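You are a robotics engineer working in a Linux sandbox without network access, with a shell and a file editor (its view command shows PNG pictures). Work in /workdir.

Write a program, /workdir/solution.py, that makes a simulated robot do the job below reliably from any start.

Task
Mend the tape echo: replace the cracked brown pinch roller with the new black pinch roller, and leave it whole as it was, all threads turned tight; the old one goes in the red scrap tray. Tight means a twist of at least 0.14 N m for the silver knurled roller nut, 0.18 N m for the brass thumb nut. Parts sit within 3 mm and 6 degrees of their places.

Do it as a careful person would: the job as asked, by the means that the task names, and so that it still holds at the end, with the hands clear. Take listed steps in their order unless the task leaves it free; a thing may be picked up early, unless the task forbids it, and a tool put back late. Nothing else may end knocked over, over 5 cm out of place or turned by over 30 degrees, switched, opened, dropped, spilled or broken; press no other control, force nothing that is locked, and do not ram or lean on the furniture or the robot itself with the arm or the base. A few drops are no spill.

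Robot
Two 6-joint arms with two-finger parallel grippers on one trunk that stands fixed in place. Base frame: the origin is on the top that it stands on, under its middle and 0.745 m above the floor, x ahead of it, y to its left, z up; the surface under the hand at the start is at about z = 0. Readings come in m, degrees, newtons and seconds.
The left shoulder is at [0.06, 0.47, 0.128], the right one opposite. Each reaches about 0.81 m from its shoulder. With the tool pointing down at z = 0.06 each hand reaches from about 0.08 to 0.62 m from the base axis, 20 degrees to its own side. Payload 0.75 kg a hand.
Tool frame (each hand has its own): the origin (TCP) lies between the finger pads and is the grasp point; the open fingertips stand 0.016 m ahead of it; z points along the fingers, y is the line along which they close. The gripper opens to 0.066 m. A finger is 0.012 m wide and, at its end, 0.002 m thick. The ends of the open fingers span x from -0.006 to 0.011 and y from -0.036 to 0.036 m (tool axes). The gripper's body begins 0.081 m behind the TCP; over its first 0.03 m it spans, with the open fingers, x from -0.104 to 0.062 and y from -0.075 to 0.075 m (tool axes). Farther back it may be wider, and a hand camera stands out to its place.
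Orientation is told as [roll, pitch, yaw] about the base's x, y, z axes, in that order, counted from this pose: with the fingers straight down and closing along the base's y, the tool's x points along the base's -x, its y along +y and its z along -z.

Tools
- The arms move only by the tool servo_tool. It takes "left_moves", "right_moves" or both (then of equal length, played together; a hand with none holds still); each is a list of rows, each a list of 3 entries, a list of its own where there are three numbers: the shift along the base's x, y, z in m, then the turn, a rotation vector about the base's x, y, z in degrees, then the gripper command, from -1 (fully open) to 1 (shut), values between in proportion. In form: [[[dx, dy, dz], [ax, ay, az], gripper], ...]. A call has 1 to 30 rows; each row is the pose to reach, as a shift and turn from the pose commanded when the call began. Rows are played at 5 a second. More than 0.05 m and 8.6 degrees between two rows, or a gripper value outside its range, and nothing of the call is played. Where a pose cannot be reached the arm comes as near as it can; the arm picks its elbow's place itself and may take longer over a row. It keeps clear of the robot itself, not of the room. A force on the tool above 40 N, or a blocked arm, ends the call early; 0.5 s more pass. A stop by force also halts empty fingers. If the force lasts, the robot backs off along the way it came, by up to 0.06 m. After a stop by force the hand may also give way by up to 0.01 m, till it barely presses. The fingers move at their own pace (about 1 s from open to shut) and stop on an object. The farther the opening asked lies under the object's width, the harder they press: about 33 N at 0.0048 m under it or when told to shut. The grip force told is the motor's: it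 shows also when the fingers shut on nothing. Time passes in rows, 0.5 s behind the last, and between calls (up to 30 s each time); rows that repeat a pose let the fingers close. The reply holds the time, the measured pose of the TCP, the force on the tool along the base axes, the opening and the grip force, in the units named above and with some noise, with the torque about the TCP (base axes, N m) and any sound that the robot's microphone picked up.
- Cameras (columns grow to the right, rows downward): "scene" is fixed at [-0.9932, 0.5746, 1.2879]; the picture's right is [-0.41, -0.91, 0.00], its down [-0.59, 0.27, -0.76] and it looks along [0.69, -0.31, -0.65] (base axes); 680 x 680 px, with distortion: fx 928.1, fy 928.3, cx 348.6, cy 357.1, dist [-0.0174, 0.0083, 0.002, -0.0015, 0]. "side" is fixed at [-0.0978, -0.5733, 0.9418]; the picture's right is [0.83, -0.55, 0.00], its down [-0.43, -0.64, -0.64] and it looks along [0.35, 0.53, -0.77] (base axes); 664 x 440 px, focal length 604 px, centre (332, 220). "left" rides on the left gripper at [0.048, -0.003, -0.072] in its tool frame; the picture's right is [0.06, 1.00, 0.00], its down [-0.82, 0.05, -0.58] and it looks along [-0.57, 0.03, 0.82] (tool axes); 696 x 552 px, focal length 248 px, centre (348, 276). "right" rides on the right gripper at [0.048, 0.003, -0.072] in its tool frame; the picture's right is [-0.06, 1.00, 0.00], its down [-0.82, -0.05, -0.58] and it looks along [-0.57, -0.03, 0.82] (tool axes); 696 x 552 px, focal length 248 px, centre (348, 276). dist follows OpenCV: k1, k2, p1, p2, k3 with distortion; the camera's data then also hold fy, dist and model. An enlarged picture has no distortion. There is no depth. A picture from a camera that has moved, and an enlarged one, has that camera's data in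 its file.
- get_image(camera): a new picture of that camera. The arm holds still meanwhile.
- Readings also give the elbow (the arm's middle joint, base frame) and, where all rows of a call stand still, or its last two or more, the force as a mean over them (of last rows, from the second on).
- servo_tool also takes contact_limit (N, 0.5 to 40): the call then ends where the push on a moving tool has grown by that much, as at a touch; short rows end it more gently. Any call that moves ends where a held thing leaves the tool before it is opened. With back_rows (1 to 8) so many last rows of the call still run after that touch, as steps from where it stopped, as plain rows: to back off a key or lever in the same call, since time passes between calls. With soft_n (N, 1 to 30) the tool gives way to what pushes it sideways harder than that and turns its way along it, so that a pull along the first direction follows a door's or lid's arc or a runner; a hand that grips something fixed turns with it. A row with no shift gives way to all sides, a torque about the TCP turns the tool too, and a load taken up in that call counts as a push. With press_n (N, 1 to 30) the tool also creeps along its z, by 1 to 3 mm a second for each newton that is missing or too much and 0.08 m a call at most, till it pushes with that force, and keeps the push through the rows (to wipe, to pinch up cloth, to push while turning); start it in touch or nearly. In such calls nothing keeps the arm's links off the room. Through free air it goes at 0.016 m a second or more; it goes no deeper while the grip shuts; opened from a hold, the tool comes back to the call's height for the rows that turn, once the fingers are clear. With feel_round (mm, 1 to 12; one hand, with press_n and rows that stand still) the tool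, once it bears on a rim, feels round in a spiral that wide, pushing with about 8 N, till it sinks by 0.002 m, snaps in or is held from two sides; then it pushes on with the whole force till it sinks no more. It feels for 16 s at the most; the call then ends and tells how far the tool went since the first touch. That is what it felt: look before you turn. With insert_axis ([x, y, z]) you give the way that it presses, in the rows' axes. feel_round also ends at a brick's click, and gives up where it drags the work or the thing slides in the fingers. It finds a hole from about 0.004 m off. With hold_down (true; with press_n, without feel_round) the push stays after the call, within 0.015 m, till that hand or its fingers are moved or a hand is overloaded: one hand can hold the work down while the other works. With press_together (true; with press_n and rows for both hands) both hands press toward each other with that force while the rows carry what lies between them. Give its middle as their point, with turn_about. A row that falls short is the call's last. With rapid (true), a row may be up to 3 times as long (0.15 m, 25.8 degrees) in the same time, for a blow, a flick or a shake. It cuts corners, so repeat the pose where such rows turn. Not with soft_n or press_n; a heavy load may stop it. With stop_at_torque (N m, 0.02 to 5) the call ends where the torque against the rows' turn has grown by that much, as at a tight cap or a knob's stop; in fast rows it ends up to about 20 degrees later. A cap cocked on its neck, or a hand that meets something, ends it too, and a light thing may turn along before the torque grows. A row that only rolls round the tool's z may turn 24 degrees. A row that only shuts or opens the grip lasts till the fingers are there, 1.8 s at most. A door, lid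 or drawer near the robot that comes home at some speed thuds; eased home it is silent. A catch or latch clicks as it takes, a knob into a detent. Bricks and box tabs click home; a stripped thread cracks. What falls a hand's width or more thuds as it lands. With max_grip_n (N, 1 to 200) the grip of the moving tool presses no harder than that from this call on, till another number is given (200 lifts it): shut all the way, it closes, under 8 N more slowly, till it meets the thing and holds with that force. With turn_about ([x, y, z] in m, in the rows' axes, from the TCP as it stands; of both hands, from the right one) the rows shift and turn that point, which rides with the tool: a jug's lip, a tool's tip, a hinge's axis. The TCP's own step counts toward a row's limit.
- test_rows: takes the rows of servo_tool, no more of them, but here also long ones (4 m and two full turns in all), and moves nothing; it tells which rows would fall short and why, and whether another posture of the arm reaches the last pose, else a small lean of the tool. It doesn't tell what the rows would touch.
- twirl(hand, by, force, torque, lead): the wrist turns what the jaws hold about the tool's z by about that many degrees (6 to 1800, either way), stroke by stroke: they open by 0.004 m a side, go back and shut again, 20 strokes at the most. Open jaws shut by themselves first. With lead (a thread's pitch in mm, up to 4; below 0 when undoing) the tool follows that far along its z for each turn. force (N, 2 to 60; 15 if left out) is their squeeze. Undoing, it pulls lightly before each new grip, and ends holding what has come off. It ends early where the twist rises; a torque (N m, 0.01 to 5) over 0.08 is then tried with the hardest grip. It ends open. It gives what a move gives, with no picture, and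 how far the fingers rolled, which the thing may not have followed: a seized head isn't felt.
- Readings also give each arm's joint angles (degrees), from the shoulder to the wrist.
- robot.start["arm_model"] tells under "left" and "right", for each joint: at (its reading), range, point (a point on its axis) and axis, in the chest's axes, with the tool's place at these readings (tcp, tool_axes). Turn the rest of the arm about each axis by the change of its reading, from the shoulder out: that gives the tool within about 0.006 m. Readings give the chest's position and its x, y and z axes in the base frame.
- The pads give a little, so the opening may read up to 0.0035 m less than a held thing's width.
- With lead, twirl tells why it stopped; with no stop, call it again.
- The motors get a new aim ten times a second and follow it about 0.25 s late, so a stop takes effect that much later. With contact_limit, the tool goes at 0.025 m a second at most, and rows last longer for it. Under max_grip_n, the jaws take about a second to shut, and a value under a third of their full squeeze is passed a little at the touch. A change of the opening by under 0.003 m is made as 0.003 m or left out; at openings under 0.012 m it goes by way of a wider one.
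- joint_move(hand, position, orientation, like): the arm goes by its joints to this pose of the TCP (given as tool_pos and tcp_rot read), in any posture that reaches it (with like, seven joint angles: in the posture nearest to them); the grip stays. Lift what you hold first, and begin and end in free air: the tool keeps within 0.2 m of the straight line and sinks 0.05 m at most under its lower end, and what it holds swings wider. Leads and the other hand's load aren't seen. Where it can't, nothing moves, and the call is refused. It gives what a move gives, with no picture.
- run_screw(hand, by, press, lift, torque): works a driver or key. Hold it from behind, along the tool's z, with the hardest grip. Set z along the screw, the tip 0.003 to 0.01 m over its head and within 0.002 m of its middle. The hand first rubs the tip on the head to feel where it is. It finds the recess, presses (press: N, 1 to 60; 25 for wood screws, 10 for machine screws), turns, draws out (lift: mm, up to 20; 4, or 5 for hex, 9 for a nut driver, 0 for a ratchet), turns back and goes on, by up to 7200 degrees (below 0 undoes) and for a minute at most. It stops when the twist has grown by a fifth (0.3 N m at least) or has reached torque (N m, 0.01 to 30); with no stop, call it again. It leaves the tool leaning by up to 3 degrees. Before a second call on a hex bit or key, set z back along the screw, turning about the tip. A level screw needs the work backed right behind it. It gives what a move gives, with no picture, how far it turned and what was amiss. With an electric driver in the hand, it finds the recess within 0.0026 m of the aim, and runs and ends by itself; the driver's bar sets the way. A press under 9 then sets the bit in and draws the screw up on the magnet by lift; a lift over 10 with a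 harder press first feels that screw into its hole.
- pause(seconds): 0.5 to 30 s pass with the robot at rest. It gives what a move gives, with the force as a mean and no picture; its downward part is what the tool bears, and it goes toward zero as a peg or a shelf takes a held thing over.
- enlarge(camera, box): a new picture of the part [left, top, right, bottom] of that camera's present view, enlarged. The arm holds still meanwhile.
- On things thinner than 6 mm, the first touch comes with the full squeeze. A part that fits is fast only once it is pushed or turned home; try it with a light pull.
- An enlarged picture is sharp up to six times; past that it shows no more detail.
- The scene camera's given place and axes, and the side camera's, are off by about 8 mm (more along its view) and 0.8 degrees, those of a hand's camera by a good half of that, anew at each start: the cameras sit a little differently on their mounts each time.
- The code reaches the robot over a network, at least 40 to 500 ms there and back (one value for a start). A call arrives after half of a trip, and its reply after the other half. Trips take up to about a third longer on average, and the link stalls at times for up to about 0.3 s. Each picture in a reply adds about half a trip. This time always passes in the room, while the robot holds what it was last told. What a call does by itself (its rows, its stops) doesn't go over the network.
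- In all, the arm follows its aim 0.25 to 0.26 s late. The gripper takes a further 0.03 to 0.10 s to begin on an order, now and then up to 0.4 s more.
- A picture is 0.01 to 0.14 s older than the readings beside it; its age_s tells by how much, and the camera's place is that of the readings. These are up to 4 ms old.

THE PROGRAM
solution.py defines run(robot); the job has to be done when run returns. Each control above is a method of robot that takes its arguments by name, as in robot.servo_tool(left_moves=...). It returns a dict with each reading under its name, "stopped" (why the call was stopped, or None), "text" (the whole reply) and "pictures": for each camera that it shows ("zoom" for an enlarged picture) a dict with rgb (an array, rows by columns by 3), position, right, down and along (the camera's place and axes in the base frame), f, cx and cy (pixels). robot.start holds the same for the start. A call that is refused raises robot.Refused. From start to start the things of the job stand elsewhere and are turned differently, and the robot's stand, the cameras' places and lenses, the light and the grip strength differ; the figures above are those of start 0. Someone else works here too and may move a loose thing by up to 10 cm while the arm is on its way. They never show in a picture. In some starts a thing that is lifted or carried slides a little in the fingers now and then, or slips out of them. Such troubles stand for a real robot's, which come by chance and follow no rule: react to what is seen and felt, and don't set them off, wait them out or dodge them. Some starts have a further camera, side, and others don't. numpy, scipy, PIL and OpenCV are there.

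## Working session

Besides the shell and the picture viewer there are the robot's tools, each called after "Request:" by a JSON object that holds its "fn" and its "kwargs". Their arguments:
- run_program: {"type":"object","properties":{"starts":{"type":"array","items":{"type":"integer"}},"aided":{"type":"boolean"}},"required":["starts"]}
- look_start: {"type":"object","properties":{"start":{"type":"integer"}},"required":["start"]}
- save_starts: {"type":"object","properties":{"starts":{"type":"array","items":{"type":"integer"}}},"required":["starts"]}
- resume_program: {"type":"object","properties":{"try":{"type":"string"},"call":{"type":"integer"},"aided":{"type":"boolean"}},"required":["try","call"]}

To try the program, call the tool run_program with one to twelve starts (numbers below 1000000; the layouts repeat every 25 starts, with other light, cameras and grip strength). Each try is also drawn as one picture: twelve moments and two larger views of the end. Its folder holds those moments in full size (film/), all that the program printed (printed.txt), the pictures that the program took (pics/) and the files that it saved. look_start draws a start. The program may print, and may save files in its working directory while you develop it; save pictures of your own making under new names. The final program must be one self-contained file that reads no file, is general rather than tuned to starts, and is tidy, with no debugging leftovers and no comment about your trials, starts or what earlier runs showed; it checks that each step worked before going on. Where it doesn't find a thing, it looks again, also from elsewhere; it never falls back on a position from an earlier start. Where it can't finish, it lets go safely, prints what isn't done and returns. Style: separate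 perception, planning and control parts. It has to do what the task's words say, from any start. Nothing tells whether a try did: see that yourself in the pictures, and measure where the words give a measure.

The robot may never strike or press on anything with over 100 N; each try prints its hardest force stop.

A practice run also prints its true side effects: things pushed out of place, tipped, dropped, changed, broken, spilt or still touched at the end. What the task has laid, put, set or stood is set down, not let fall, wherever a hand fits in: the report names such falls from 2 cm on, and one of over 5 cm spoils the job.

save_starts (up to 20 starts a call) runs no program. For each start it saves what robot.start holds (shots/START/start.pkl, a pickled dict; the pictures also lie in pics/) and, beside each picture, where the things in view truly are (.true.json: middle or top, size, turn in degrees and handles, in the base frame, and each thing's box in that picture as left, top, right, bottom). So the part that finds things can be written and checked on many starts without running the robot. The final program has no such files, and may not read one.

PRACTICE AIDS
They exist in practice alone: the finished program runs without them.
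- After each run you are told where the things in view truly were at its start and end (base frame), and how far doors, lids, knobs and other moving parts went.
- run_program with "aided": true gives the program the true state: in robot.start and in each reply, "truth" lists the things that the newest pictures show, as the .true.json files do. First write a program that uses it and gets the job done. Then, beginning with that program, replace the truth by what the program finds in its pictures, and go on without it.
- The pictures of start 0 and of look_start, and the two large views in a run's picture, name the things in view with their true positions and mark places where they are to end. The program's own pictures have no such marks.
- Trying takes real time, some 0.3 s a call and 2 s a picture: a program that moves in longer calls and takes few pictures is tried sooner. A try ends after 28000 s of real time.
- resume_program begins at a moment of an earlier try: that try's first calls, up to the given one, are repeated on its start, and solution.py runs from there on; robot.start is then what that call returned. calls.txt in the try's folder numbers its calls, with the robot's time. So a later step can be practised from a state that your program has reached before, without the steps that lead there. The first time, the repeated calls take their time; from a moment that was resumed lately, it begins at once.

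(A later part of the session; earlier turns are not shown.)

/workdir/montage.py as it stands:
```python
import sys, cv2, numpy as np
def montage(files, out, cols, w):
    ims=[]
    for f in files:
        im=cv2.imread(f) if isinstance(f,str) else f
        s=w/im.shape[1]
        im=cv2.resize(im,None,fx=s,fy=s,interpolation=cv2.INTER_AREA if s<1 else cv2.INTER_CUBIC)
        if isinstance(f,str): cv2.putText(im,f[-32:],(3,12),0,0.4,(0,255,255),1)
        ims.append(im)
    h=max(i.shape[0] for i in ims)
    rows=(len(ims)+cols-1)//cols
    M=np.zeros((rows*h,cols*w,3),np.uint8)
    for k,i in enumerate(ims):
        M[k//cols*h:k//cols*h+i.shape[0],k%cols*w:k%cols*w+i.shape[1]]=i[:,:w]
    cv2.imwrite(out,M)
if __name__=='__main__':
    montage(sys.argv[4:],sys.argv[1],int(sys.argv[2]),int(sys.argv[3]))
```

View /workdir/tmp/m1.png

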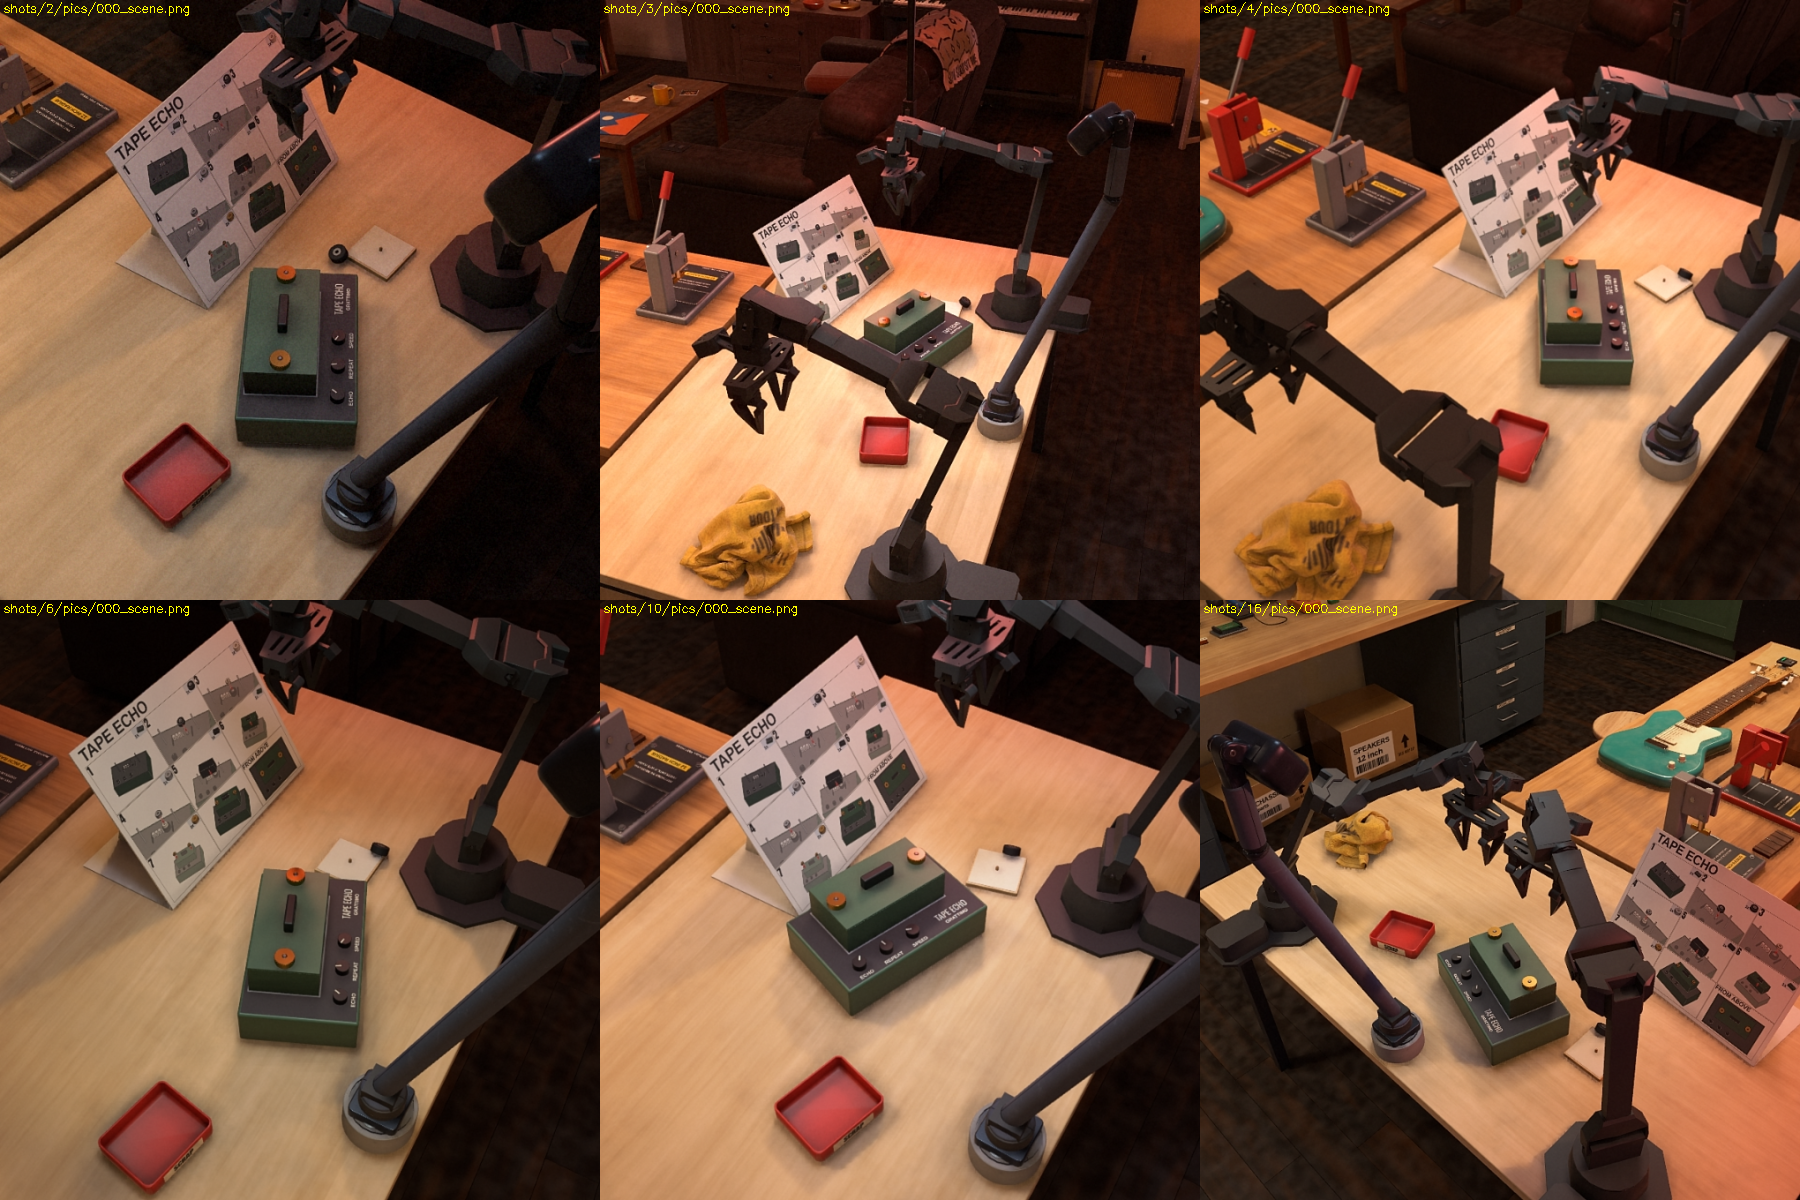

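View /workdir/tmp/m2.png

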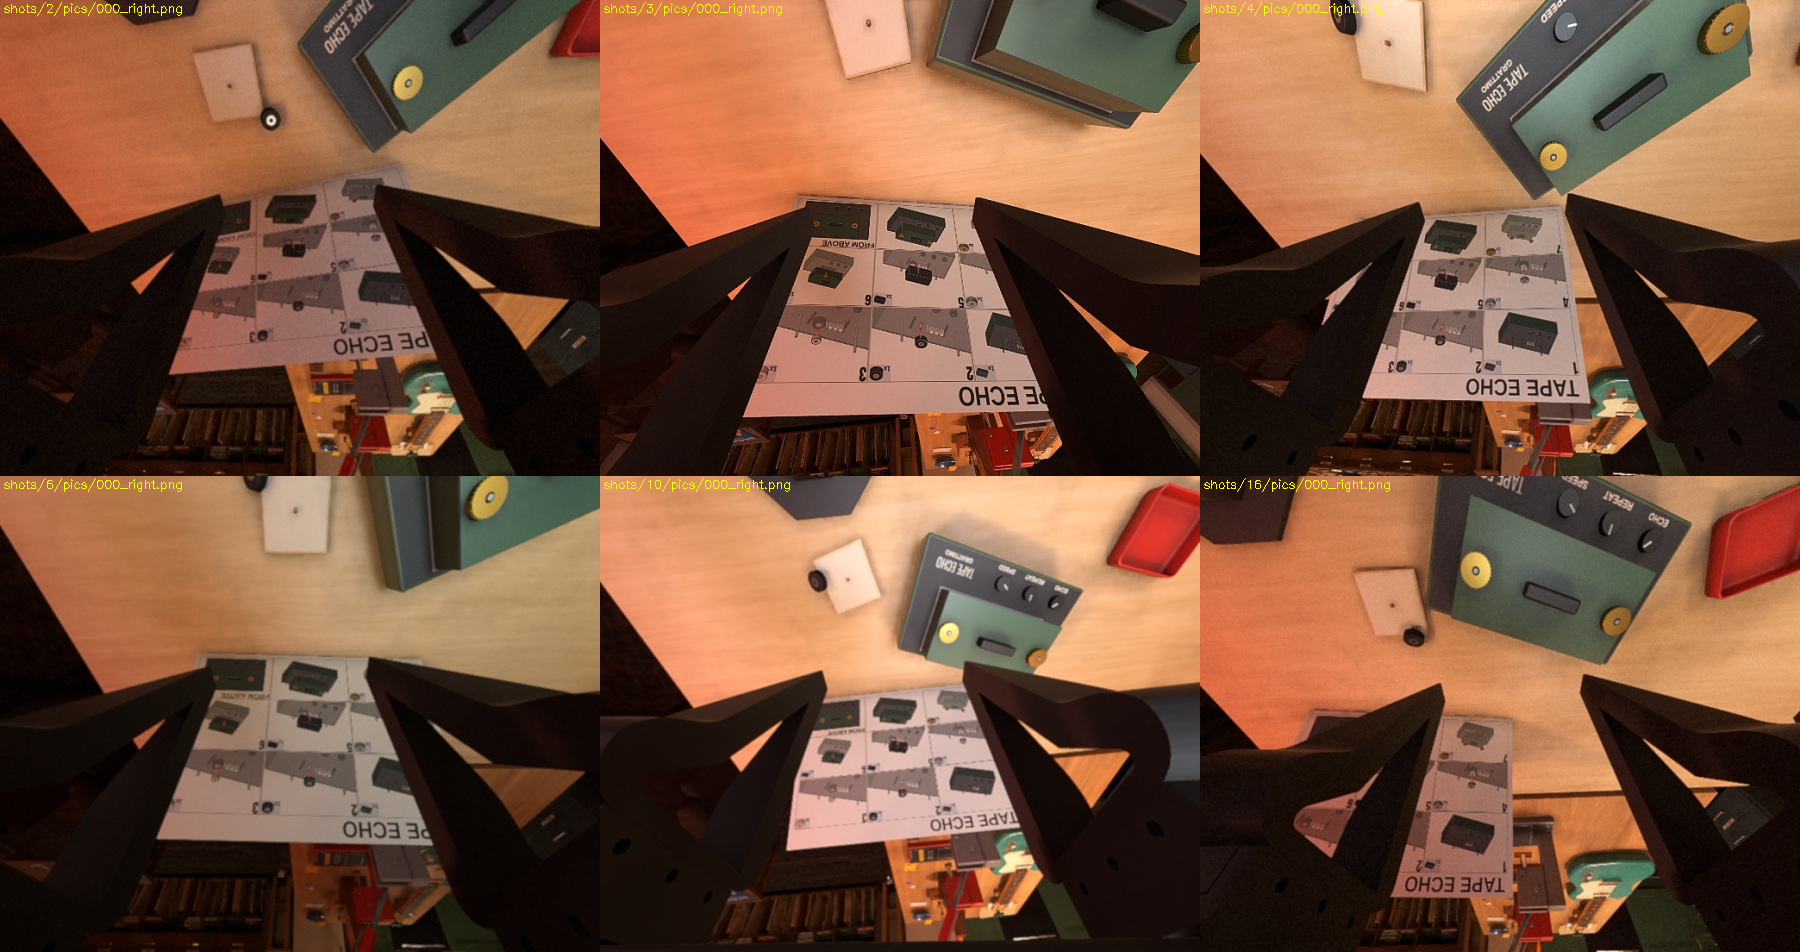

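```bash
cd /workdir; cat shots/6/pics/000_scene.true.json | python3 -c "
import json,sys
for t in json.load(sys.stdin)['things']: print(t['name'],t['box'])"; cat shots/0/pics/000_side.true.json | python3 -c "
import json,sys
for t in json.load(sys.stdin)['things']: print(t['name'],t['box'])"
cat > solution.py <<'EOF'
import numpy as np, cv2
def save(name, pic):
    cv2.imwrite(name+'.png', pic['rgb'][:,:,::-1])
def run(robot):
    print([m for m in dir(robot) if not m.startswith('_')])
    boxes={'a':[70,30,350,350],'b':[90,110,210,230],'c':[170,60,290,180],'d':[130,190,250,310],'e':[210,140,330,260],'f':[270,250,450,430],'g':[350,250,450,350]}
    for k,b in boxes.items():
        r=robot.enlarge(camera='scene',box=b)
        print(k,r['text'],{a:(b.shape if a=='rgb' else b) for a,b in r['pictures']['zoom'].items()}, list(r['pictures']))
        save('z'+k,r['pictures']['zoom'])
    r=robot.get_image(camera='right')
    print(r.keys(), r['text'])
    print(r.get('truth'))
    r=robot.servo_tool(right_moves=[[[0,0,0.02],[0,0,0],-1]])
    print(r.keys(), r['text'], list(r['pictures']))
EOF
```

```text
tape echo deck [269, 309, 417, 508]
new black pinch roller [419, 274, 441, 291]
green deck lid [280, 304, 373, 449]
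brass thumb nut [310, 395, 334, 418]
brass thumb nut [324, 303, 346, 324]
tape echo deck [225, 205, 359, 362]
new black pinch roller [364, 355, 370, 374]
green deck lid [258, 197, 343, 312]
brass thumb nut [279, 200, 296, 216]
brass thumb nut [305, 267, 323, 285]Traceback (most recent call last):
  File "<string>", line 3, in <module>
    for t in json.load(sys.stdin)['things']: print(t['name'],t['box'])
                                                             ~^^^^^^^
KeyError: 'box'
Traceback (most recent call last):
  File "<string>", line 3, in <module>
    for t in json.load(sys.stdin)['things']: print(t['name'],t['box'])
                                                             ~^^^^^^^
KeyError: 'box'
```

Request:
{"fn": "run_program", "kwargs": {"starts": [6], "aided": true}}

```text
start 6: the program ran to its end; ended at 4 s after 9 calls; force stops 0; side effects: none; picture: runs/002_start6/film.png
truly, at the start (base frame, m): tape echo deck middle [0.205, -0.172, 0.069], turned -67.0 degrees; new black pinch roller middle [0.21, -0.451, 0.015], turned 107.0 degrees; green deck lid middle [0.227, -0.163, 0.109], turned -67.0 degrees; brass thumb nut middle [0.197, -0.093, 0.13], turned -67.0 degrees; brass thumb nut middle [0.257, -0.233, 0.131], turned -67.0 degrees; echo scrap top [0.245, 0.169, 0.004], turned -101.0 degrees; yellow tour t-shirt middle [0.356, 0.486, 0.031], its own corners (two of the hem, then the upper outer ends) [[0.368, 0.454, 0.009], [0.375, 0.48, 0.001], [0.443, 0.544, 0.001], [0.257, 0.459, 0.002]], the middle of its top edge [0.34, 0.53, 0.002], 21% lying open; tape echo leaflet middle [0.539, -0.385, 0.133], turned -93.0 degrees; spare part board middle [0.244, -0.403, 0.009], turned -92.0 degrees; red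 scrap tray middle [0.245, 0.169, 0.015], turned -101.0 degrees
truly, at the end (base frame, m): tape echo deck middle [0.205, -0.172, 0.069], turned -67.0 degrees; new black pinch roller middle [0.21, -0.451, 0.015], turned 107.0 degrees; green deck lid middle [0.227, -0.163, 0.109], turned -67.0 degrees; brass thumb nut middle [0.197, -0.093, 0.13], turned -67.0 degrees; brass thumb nut middle [0.257, -0.233, 0.131], turned -67.0 degrees; echo scrap top [0.245, 0.169, 0.004], turned -101.0 degrees; yellow tour t-shirt middle [0.356, 0.486, 0.031], its own corners (two of the hem, then the upper outer ends) [[0.368, 0.454, 0.009], [0.375, 0.48, 0.001], [0.443, 0.544, 0.001], [0.257, 0.459, 0.002]], the middle of its top edge [0.34, 0.53, 0.002], 21% lying open; tape echo leaflet middle [0.539, -0.385, 0.133], turned -93.0 degrees; spare part board middle [0.244, -0.403, 0.009], turned -92.0 degrees; red scrap tray middle [0.245, 0.169, 0.015], turned -101.0 degrees
ame': 'green deck lid', 'centre': [0.227, -0.163, 0.109], 'size': [0.186, 0.1, 0.077], 'yaw': -67.0, 'tilt': 0, 'foot_top_z': [0.07, 0.147]}, {'name': 'brass thumb nut', 'centre': [0.197, -0.093, 0.13], 'size': [0.028, 0.027, 0.011], 'yaw': -67.0, 'tilt': 0, 'foot_top_z': [0.125, 0.136]}, {'name': 'brass thumb nut', 'centre': [0.257, -0.233, 0.131], 'size': [0.028, 0.027, 0.011], 'yaw': -67.0, 'tilt': 0, 'foot_top_z': [0.125, 0.136]}, {'name': 'echo scrap', 'top': [0.245, 0.169, 0.004], 'size': [0.114, 0.094], 'yaw': -101.0}, {'name': 'yellow tour t-shirt', 'centre': [0.356, 0.486, 0.031], 'corners': [[0.378, 0.397, 0.074], [0.461, 0.557, 0.002], [0.307, 0.579, 0.001], [0.28, 0.388, 0.019]], 'top_z': 0.1, 'own_corners': [[0.368, 0.454, 0.009], [0.375, 0.48, 0.001], [0.443, 0.544, 0.001], [0.257, 0.459, 0.002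]], 'lies_open': 0.21, 'neck': [0.34, 0.53, 0.002]}, {'name': 'tape echo leaflet', 'centre': [0.539, -0.385, 0.133], 'size': [0.42, 0.193, 0.265], 'yaw': -93.0, 'tilt': 0, 'foot_top_z': [0.0, 0.265]}, {'name': 'spare part board', 'centre': [0.244, -0.403, 0.009], 'size': [0.09, 0.09, 0.018], 'yaw': -92.0, 'tilt': 0, 'foot_top_z': [0.0, 0.018]}, {'name': 'red scrap tray', 'centre': [0.245, 0.169, 0.015], 'size': [0.12, 0.1, 0.03], 'yaw': -101.0, 'tilt': 0, 'foot_top_z': [0.0, 0.03]}]
dict_keys(['stopped', 'text', 'clock', 'left_tool_pos', 'left_tcp_rot', 'left_ft_force', 'left_moment', 'left_gripper_width', 'left_grasp_force', 'left_joint angles', 'left_elbow', 'right_tool_pos', 'right_tcp_rot', 'right_ft_force', 'right_moment', 'right_gripper_width', 'right_grasp_force', 'right_joint angles', 'right_elbow', "right joints allow a turn about the tool's z of", 'chest position', 'chest axes', 'truth', 'pictures']) clock: 4.1
left_tool_pos: [0.3006, 0.4695, 0.3262]
left_tcp_rot: [0.0, 0.3, 0.0]
left_ft_force: [-0.7, -0.1, 0.6]
left_moment: [0.02, 0.01, 0.04]
left_gripper_width: 0.0661
left_grasp_force: 0.1
left_joint angles: [0.1, -19.3, 0.0, 90.8, 0.0, 108.9, 0.1]
left_elbow: [0.0168, 0.4698, 0.431]
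right_tool_pos: [0.3389, -0.4002, 0.3463]
right_tcp_rot: [0.1, -0.2, 0.0]
right_ft_force: [-4.8, -1.4, -3.9]
right_moment: [-0.01, -0.14, 0.01]
right_gripper_width: 0.0661
right_grasp_force: 0.0
right_joint angles: [14.0, -9.6, 0.0, 77.7, 0.1, 111.8, 14.0]
right_elbow: [0.068, -0.4681, 0.4341]
right joints allow a turn about the tool's z of: [160.0, -180.0]
chest position: [-0.0, 0.0001, 0.1279]
chest axes: [[1.0, 0.0, 0.0], [0.0, 1.0, 0.0], [0.0, 0.0, 1.0]] []
```

```bash
cd /workdir; ls -R runs | head -60; head -c 3000 runs/002_start6/printed.txt; cat runs/002_start6/calls.txt
```

```text
runs:
002_start6

runs/002_start6:
calls.txt
film
film.png
pics
printed.txt
solution.py
za.png
zb.png
zc.png
zd.png
ze.png
zf.png
zg.png

runs/002_start6/film:
00_0s.png
01_0s.png
02_0s.png
03_0s.png
04_0s.png
05_0s.png
06_4s.png
07_4s.png
08_4s.png
09_4s.png
10_4s.png
11_4s.png

runs/002_start6/pics:
000_left.json
000_left.png
000_right.json
000_right.png
000_scene.json
000_scene.png
000_side.json
000_side.png
001_zoom.json
001_zoom.png
002_zoom.json
002_zoom.png
003_zoom.json
003_zoom.png
004_zoom.json
004_zoom.png
005_zoom.json
005_zoom.png
006_zoom.json
006_zoom.png
007_zoom.json
007_zoom.png
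008_right.json
008_right.png
['Refused', 'start']
a 2.11 times; it has an f, cx and cy of its own {'position': array([-0.1354,  0.4921,  1.0392]), 'right': array([-0.8863, -0.4631,  0.    ]), 'down': array([-0.3606,  0.6902, -0.6274]), 'along': array([ 0.2905, -0.556 , -0.7787]), 'f': 1962.2, 'cx': 633.5, 'cy': 694.9, 'age_s': 0.023, 'rgb': (680, 680, 3)} ['zoom']
b 5.63 times; it has an f, cx and cy of its own {'position': array([-0.1354,  0.4921,  1.0392]), 'right': array([-0.8863, -0.4631,  0.    ]), 'down': array([-0.3606,  0.6902, -0.6274]), 'along': array([ 0.2905, -0.556 , -0.7787]), 'f': 5228.3, 'cx': 1460.1, 'cy': 1396.9, 'age_s': 0.023, 'rgb': (680, 680, 3)} ['zoom']
c 5.63 times; it has an f, cx and cy of its own {'position': array([-0.1354,  0.4921,  1.0392]), 'right': array([-0.8863, -0.4631,  0.    ]), 'down': array([-0.3606,  0.6902, -0.6274]), 'along': array([ 0.2905, -0.556 , -0.7787]), 'f': 5224.6, 'cx': 1008.6, 'cy': 1678.6, 'age_s': 0.044, 'rgb': (680, 680, 3)} ['zoom']
d 5.65 times; it has an f, cx and cy of its own {'position': array([-0.1354,  0.4921,  1.0392]), 'right': array([-0.8863, -0.4631,  0.    ]), 'down': array([-0.3606,  0.6902, -0.6274]), 'along': array([ 0.2905, -0.556 , -0.7787]), 'f': 5243.1, 'cx': 1236.7, 'cy': 946.2, 'age_s': 0.044, 'rgb': (680, 680, 3)} ['zoom']
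e 5.65 times; it has an f, cx and cy of its own {'position': array([-0.1354,  0.4921,  1.0392]), 'right': array([-0.8863, -0.4631,  0.    ]), 'down': array([-0.3606,  0.6902, -0.6274]), 'along': array([ 0.2905, -0.556 , -0.7787]), 'f': 5243.1, 'cx': 784.1, 'cy': 1228.9, 'age_s': 0.045, 'rgb': (680, 680, 3)} ['zoom']
f 3.78 times; it has an f, cx and cy of its own {'position': array([-0.1354,  0.4921,  1.0392]), 'right': array([-0.8863, -0.4631,  0.    ]), 'down': array([-0.3606,  0.6902, -0.6274]), 'along': array([ 0.2905, -0.556 , -0.7787]), 'f': 3503.7, 'cx': 296.6, 'cy': 404.8, 'age_s': 0.045, 'rgb': (680, 680, 3)} ['zoom']
g 6.79 times; it has an f, cx and cy of its own {'position': array([-0.1354,  0.4921,  1.0392]), 'right': array([-0.8863, -0.4631,  0.    ]), 'down': array([-0.3606,  0.6902, -0.6274]), 'along': array([ 0.2905, -0.556 , -0.7787]), 'f': 6300.7, 'cx': -9.3, 'cy': 727.9, 'age_s': 0.023, 'rgb': (680, 680, 3)} ['zoom']
dict_keys(['stopped', 'text', 'taken', 'truth', 'pictures']) taken
[{'name': 'tape echo deck', 'centre': [0.205, -0.172, 0.069], 'size': [0.27, 0.17, 0.137], 'yaw': -67.0, 'tilt': 0, 'foot_top_z': [0.0, 0.137]}, {'name': 'new black pinch roller', 'centre': [0.21, -0.451, 0.015], 'size': [0.032, 0.03, 0.014], 'yaw': 107.0, 'tilt': 36, 'foot_top_z': [-0.002, 0.032]}, {'name': 'green deck lid', 'centre': [0.227, -0.163, 0.109], 'size': [0.186, 0.1, 0.077], 'yaw': -67.0, 'tilt': 0, 'foot_top_z': [0.07, 0.147]}, {'name': 'brass thumb nut', 'centre': [0.197, -0.093, 0.13], 'size': [0.028, 0.027, 0.011], 'yaw': -67.0, 'tilt': 0, 'foot_top_z': [0.125, 0.136]}, {'name': 'brass thumb nut', 'centre': [0.257, -0.233, 0.131], 'size': [0.028, 0.027, 0.011], '1 0.2 s enlarge
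2 0.6 s enlarge
3 1.0 s enlarge
4 1.4 s enlarge
5 1.8 s enlarge
6 2.2 s enlarge
7 2.6 s enlarge
8 3.0 s get_image
9 4.1 s servo_tool
```

```bash
cd /workdir; python3 montage.py tmp/m1.png 3 640 runs/002_start6/z{b,c,d,e,f,g}.png
```

```text
(no output)
```

View /workdir/tmp/m1.png

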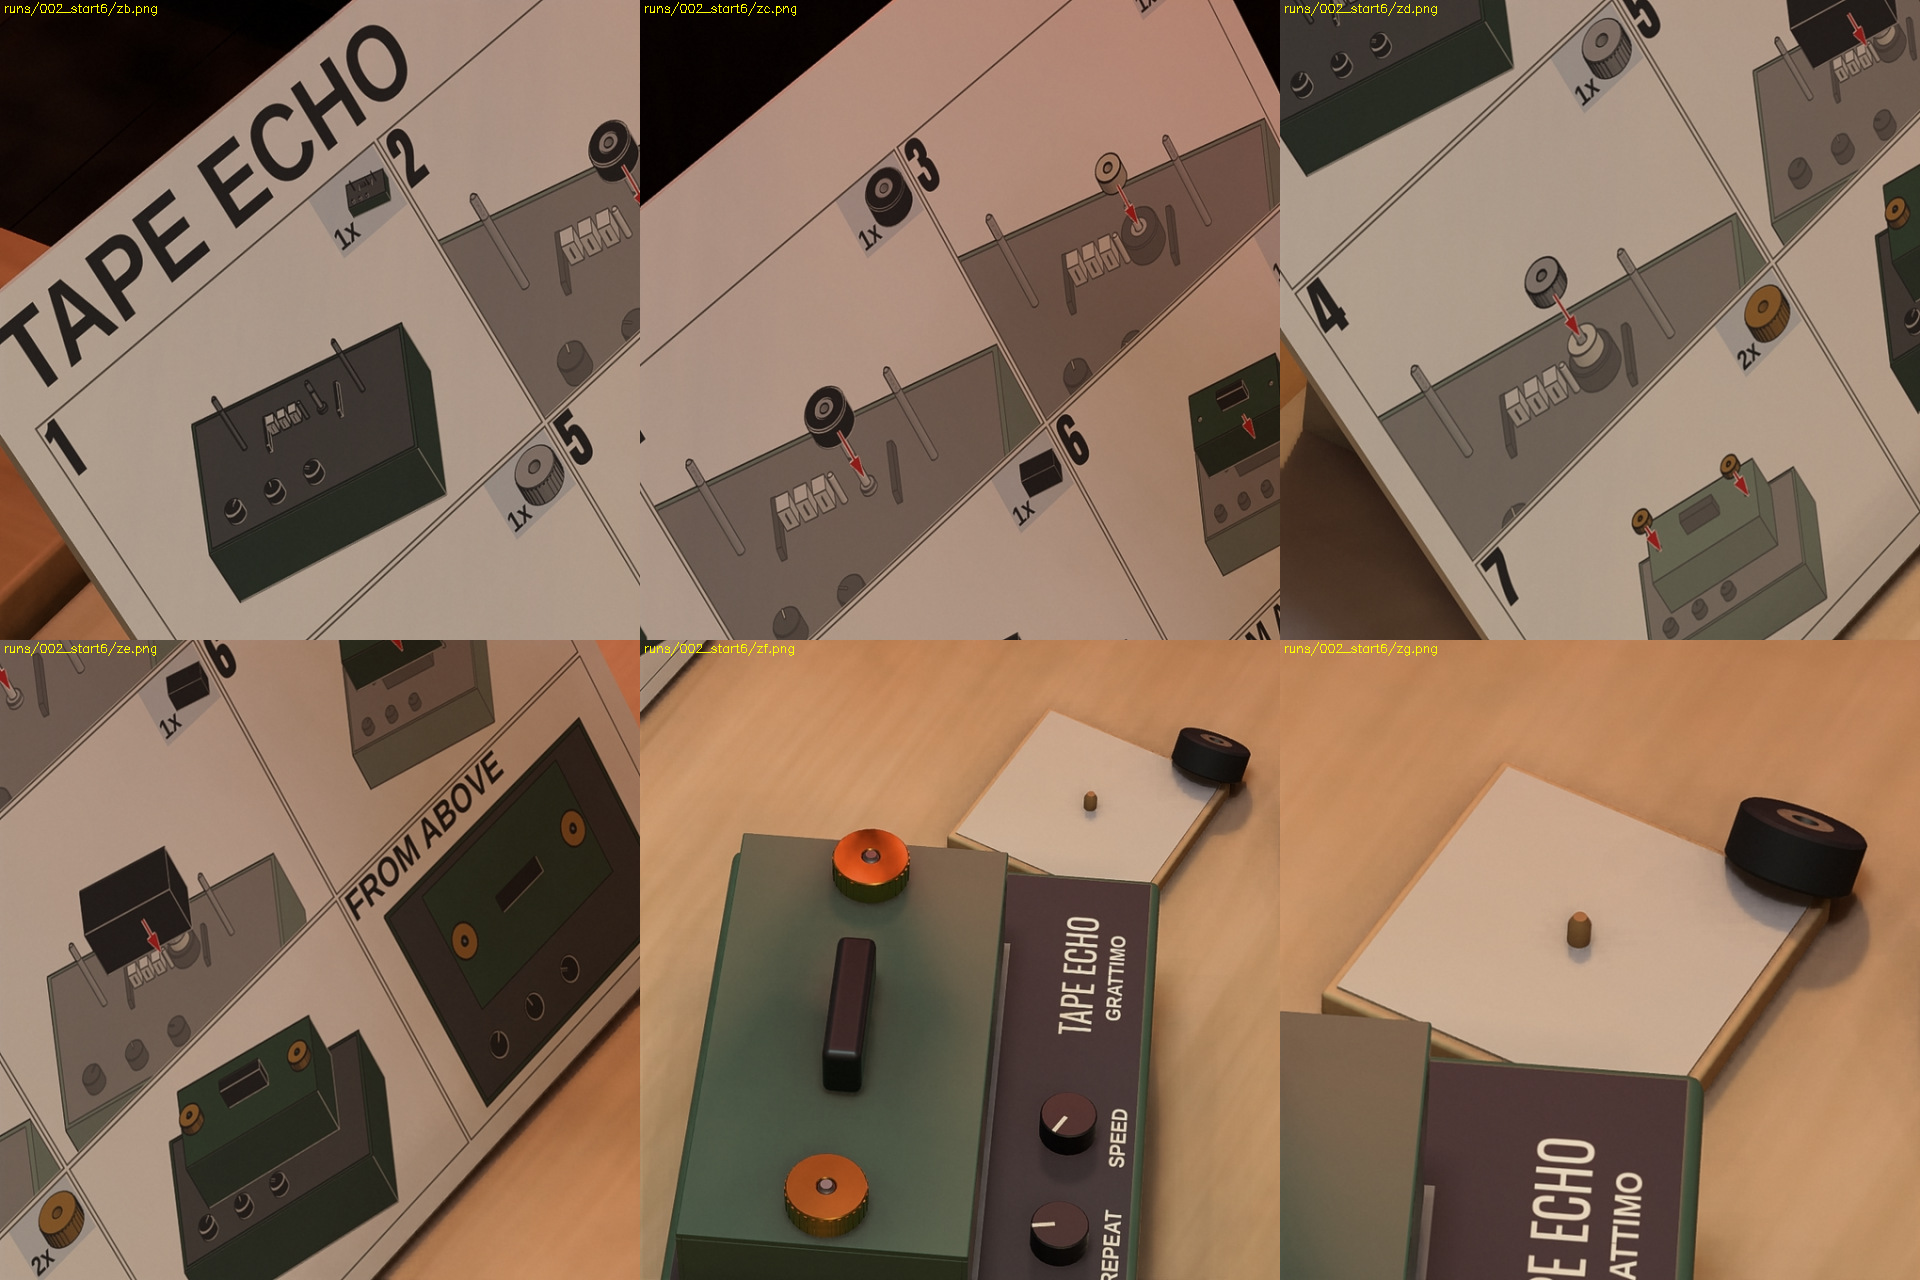

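```bash
cd /workdir
cat > devlog.py <<'EOF'
import pickle, time
class Logged:
    def __init__(self, robot):
        self._r = robot; self.start = robot.start; self.Refused = robot.Refused
        self._f = open('log.pkl','wb'); self.n = 0
        self._dump('start', {}, robot.start)
    def _dump(self, name, kw, r):
        rr = {k:v for k,v in r.items() if k!='pictures'}
        rr['pictures'] = {c:{a:b for a,b in p.items() if a!='rgb'} for c,p in r.get('pictures',{}).items()}
        pickle.dump((self.n,name,kw,rr), self._f); self._f.flush()
    def __getattr__(self, name):
        def call(**kw):
            self.n += 1
            r = getattr(self._r,name)(**kw)
            self._dump(name,kw,r)
            return r
        return call
EOF
cat > exp_base.py <<'EOF'
import numpy as np, cv2
from scipy.spatial.transform import Rotation as Rot
R0=np.diag([-1.,1,-1])
def rot_of(rpy): return Rot.from_euler('xyz',rpy,degrees=True).as_matrix()@R0
class Arm:
    def __init__(s,robot,side):
        s.robot=robot; s.side=side; s.r=robot.start; s.g=-1
    @property
    def p(s): return np.array(s.r[s.side+'_tool_pos'])
    @property
    def R(s): return rot_of(s.r[s.side+'_tcp_rot'])
    def show(s,tag=''):
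        r=s.r;d=s.side
        print(s.robot.n,tag,r['clock'],r[d+'_tool_pos'],r[d+'_tcp_rot'],'F',r[d+'_ft_force'],'M',r[d+'_moment'],r[d+'_gripper_width'],r[d+'_grasp_force'],r['stopped'] or '')
    def step(s,dp,dw=(0,0,0),g=None,n=None,hold=0,**kw):
        if g is not None: s.g=g
        dp=np.array(dp,float);dw=np.array(dw,float)
        if n is None: n=int(max(1,np.ceil(np.linalg.norm(dp)/0.025),np.ceil(np.linalg.norm(dw)/7)))
        rows=[[(dp*k/n).tolist(),(dw*k/n).tolist(),s.g] for k in list(range(1,n+1))+[n]*hold]
        s.r=s.robot.servo_tool(**{s.side+'_moves':rows},**kw); return s.r
    def goto(s,p,R,it=3,v=True):
        for i in range(it):
            dp=np.array(p)-s.p; dw=Rot.from_matrix(R@s.R.T).as_rotvec(degrees=True)
            if np.linalg.norm(dp)<0.0004 and np.linalg.norm(dw)<0.4: break
            s.step(dp,dw)
            if v: print('   err mm',np.round((s.p-p)*1000,1),'deg',np.round(Rot.from_matrix(s.R@R.T).as_rotvec(degrees=True),1),s.r[s.side+'_ft_force'])
    def pic(s): return s.robot.get_image(camera=s.side)
def thing(r,name): return [t for t in r['truth'] if t['name']==name]
EOF
cat > e1.py <<'EOF'
def run(robot):
    robot=Logged(robot)
    A=Arm(robot,'right')
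    lid=thing(robot.start,'green deck lid')[0]
    c=np.array(lid['centre']); yaw=lid['yaw']+90
    def P(dx,dy,z):
        a=np.radians(yaw); return np.array([c[0]+dx*np.cos(a)-dy*np.sin(a),c[1]+dx*np.sin(a)+dy*np.cos(a),z])
    for (dx,dy,z,rpy) in [(0,0,.30,(0,0,0)),(0,0,.25,(0,0,0)),(0,0,.2,(0,0,0)),(0,.076,.2,(0,0,0)),(0,.076,.165,(0,0,0)),(0,.076,.2,(0,0,0)),(0,-.076,.2,(0,0,0)),(0,-.076,.165,(0,0,0)),(0,-.076,.2,(0,0,0)),(0,0,.2,(0,0,0)),(0,0,.22,(0,0,-45)),(0,0,.22,(0,0,45)),(0,0,.22,(0,0,90)),(0,0,.22,(0,0,0)),(-.03,0,.25,(0,20,0)),(0,0,.25,(0,0,0))]:
        R=rot_of((rpy[0],rpy[1],rpy[2]+yaw))
        print('goto',dx,dy,z,rpy)
        A.goto(P(dx,dy,z),R,it=4); A.show(); A.pic()
    for g in (-0.5,0,0.5,1):
        A.step((0,0,0),g=g); A.show('grip'); A.pic()
    robot.enlarge(camera='right',box=[290,190,406,282])
    A.step((0,0,0),g=-1)
EOF
cat devlog.py exp_base.py e1.py > solution.py
```

```text
(no output)
```

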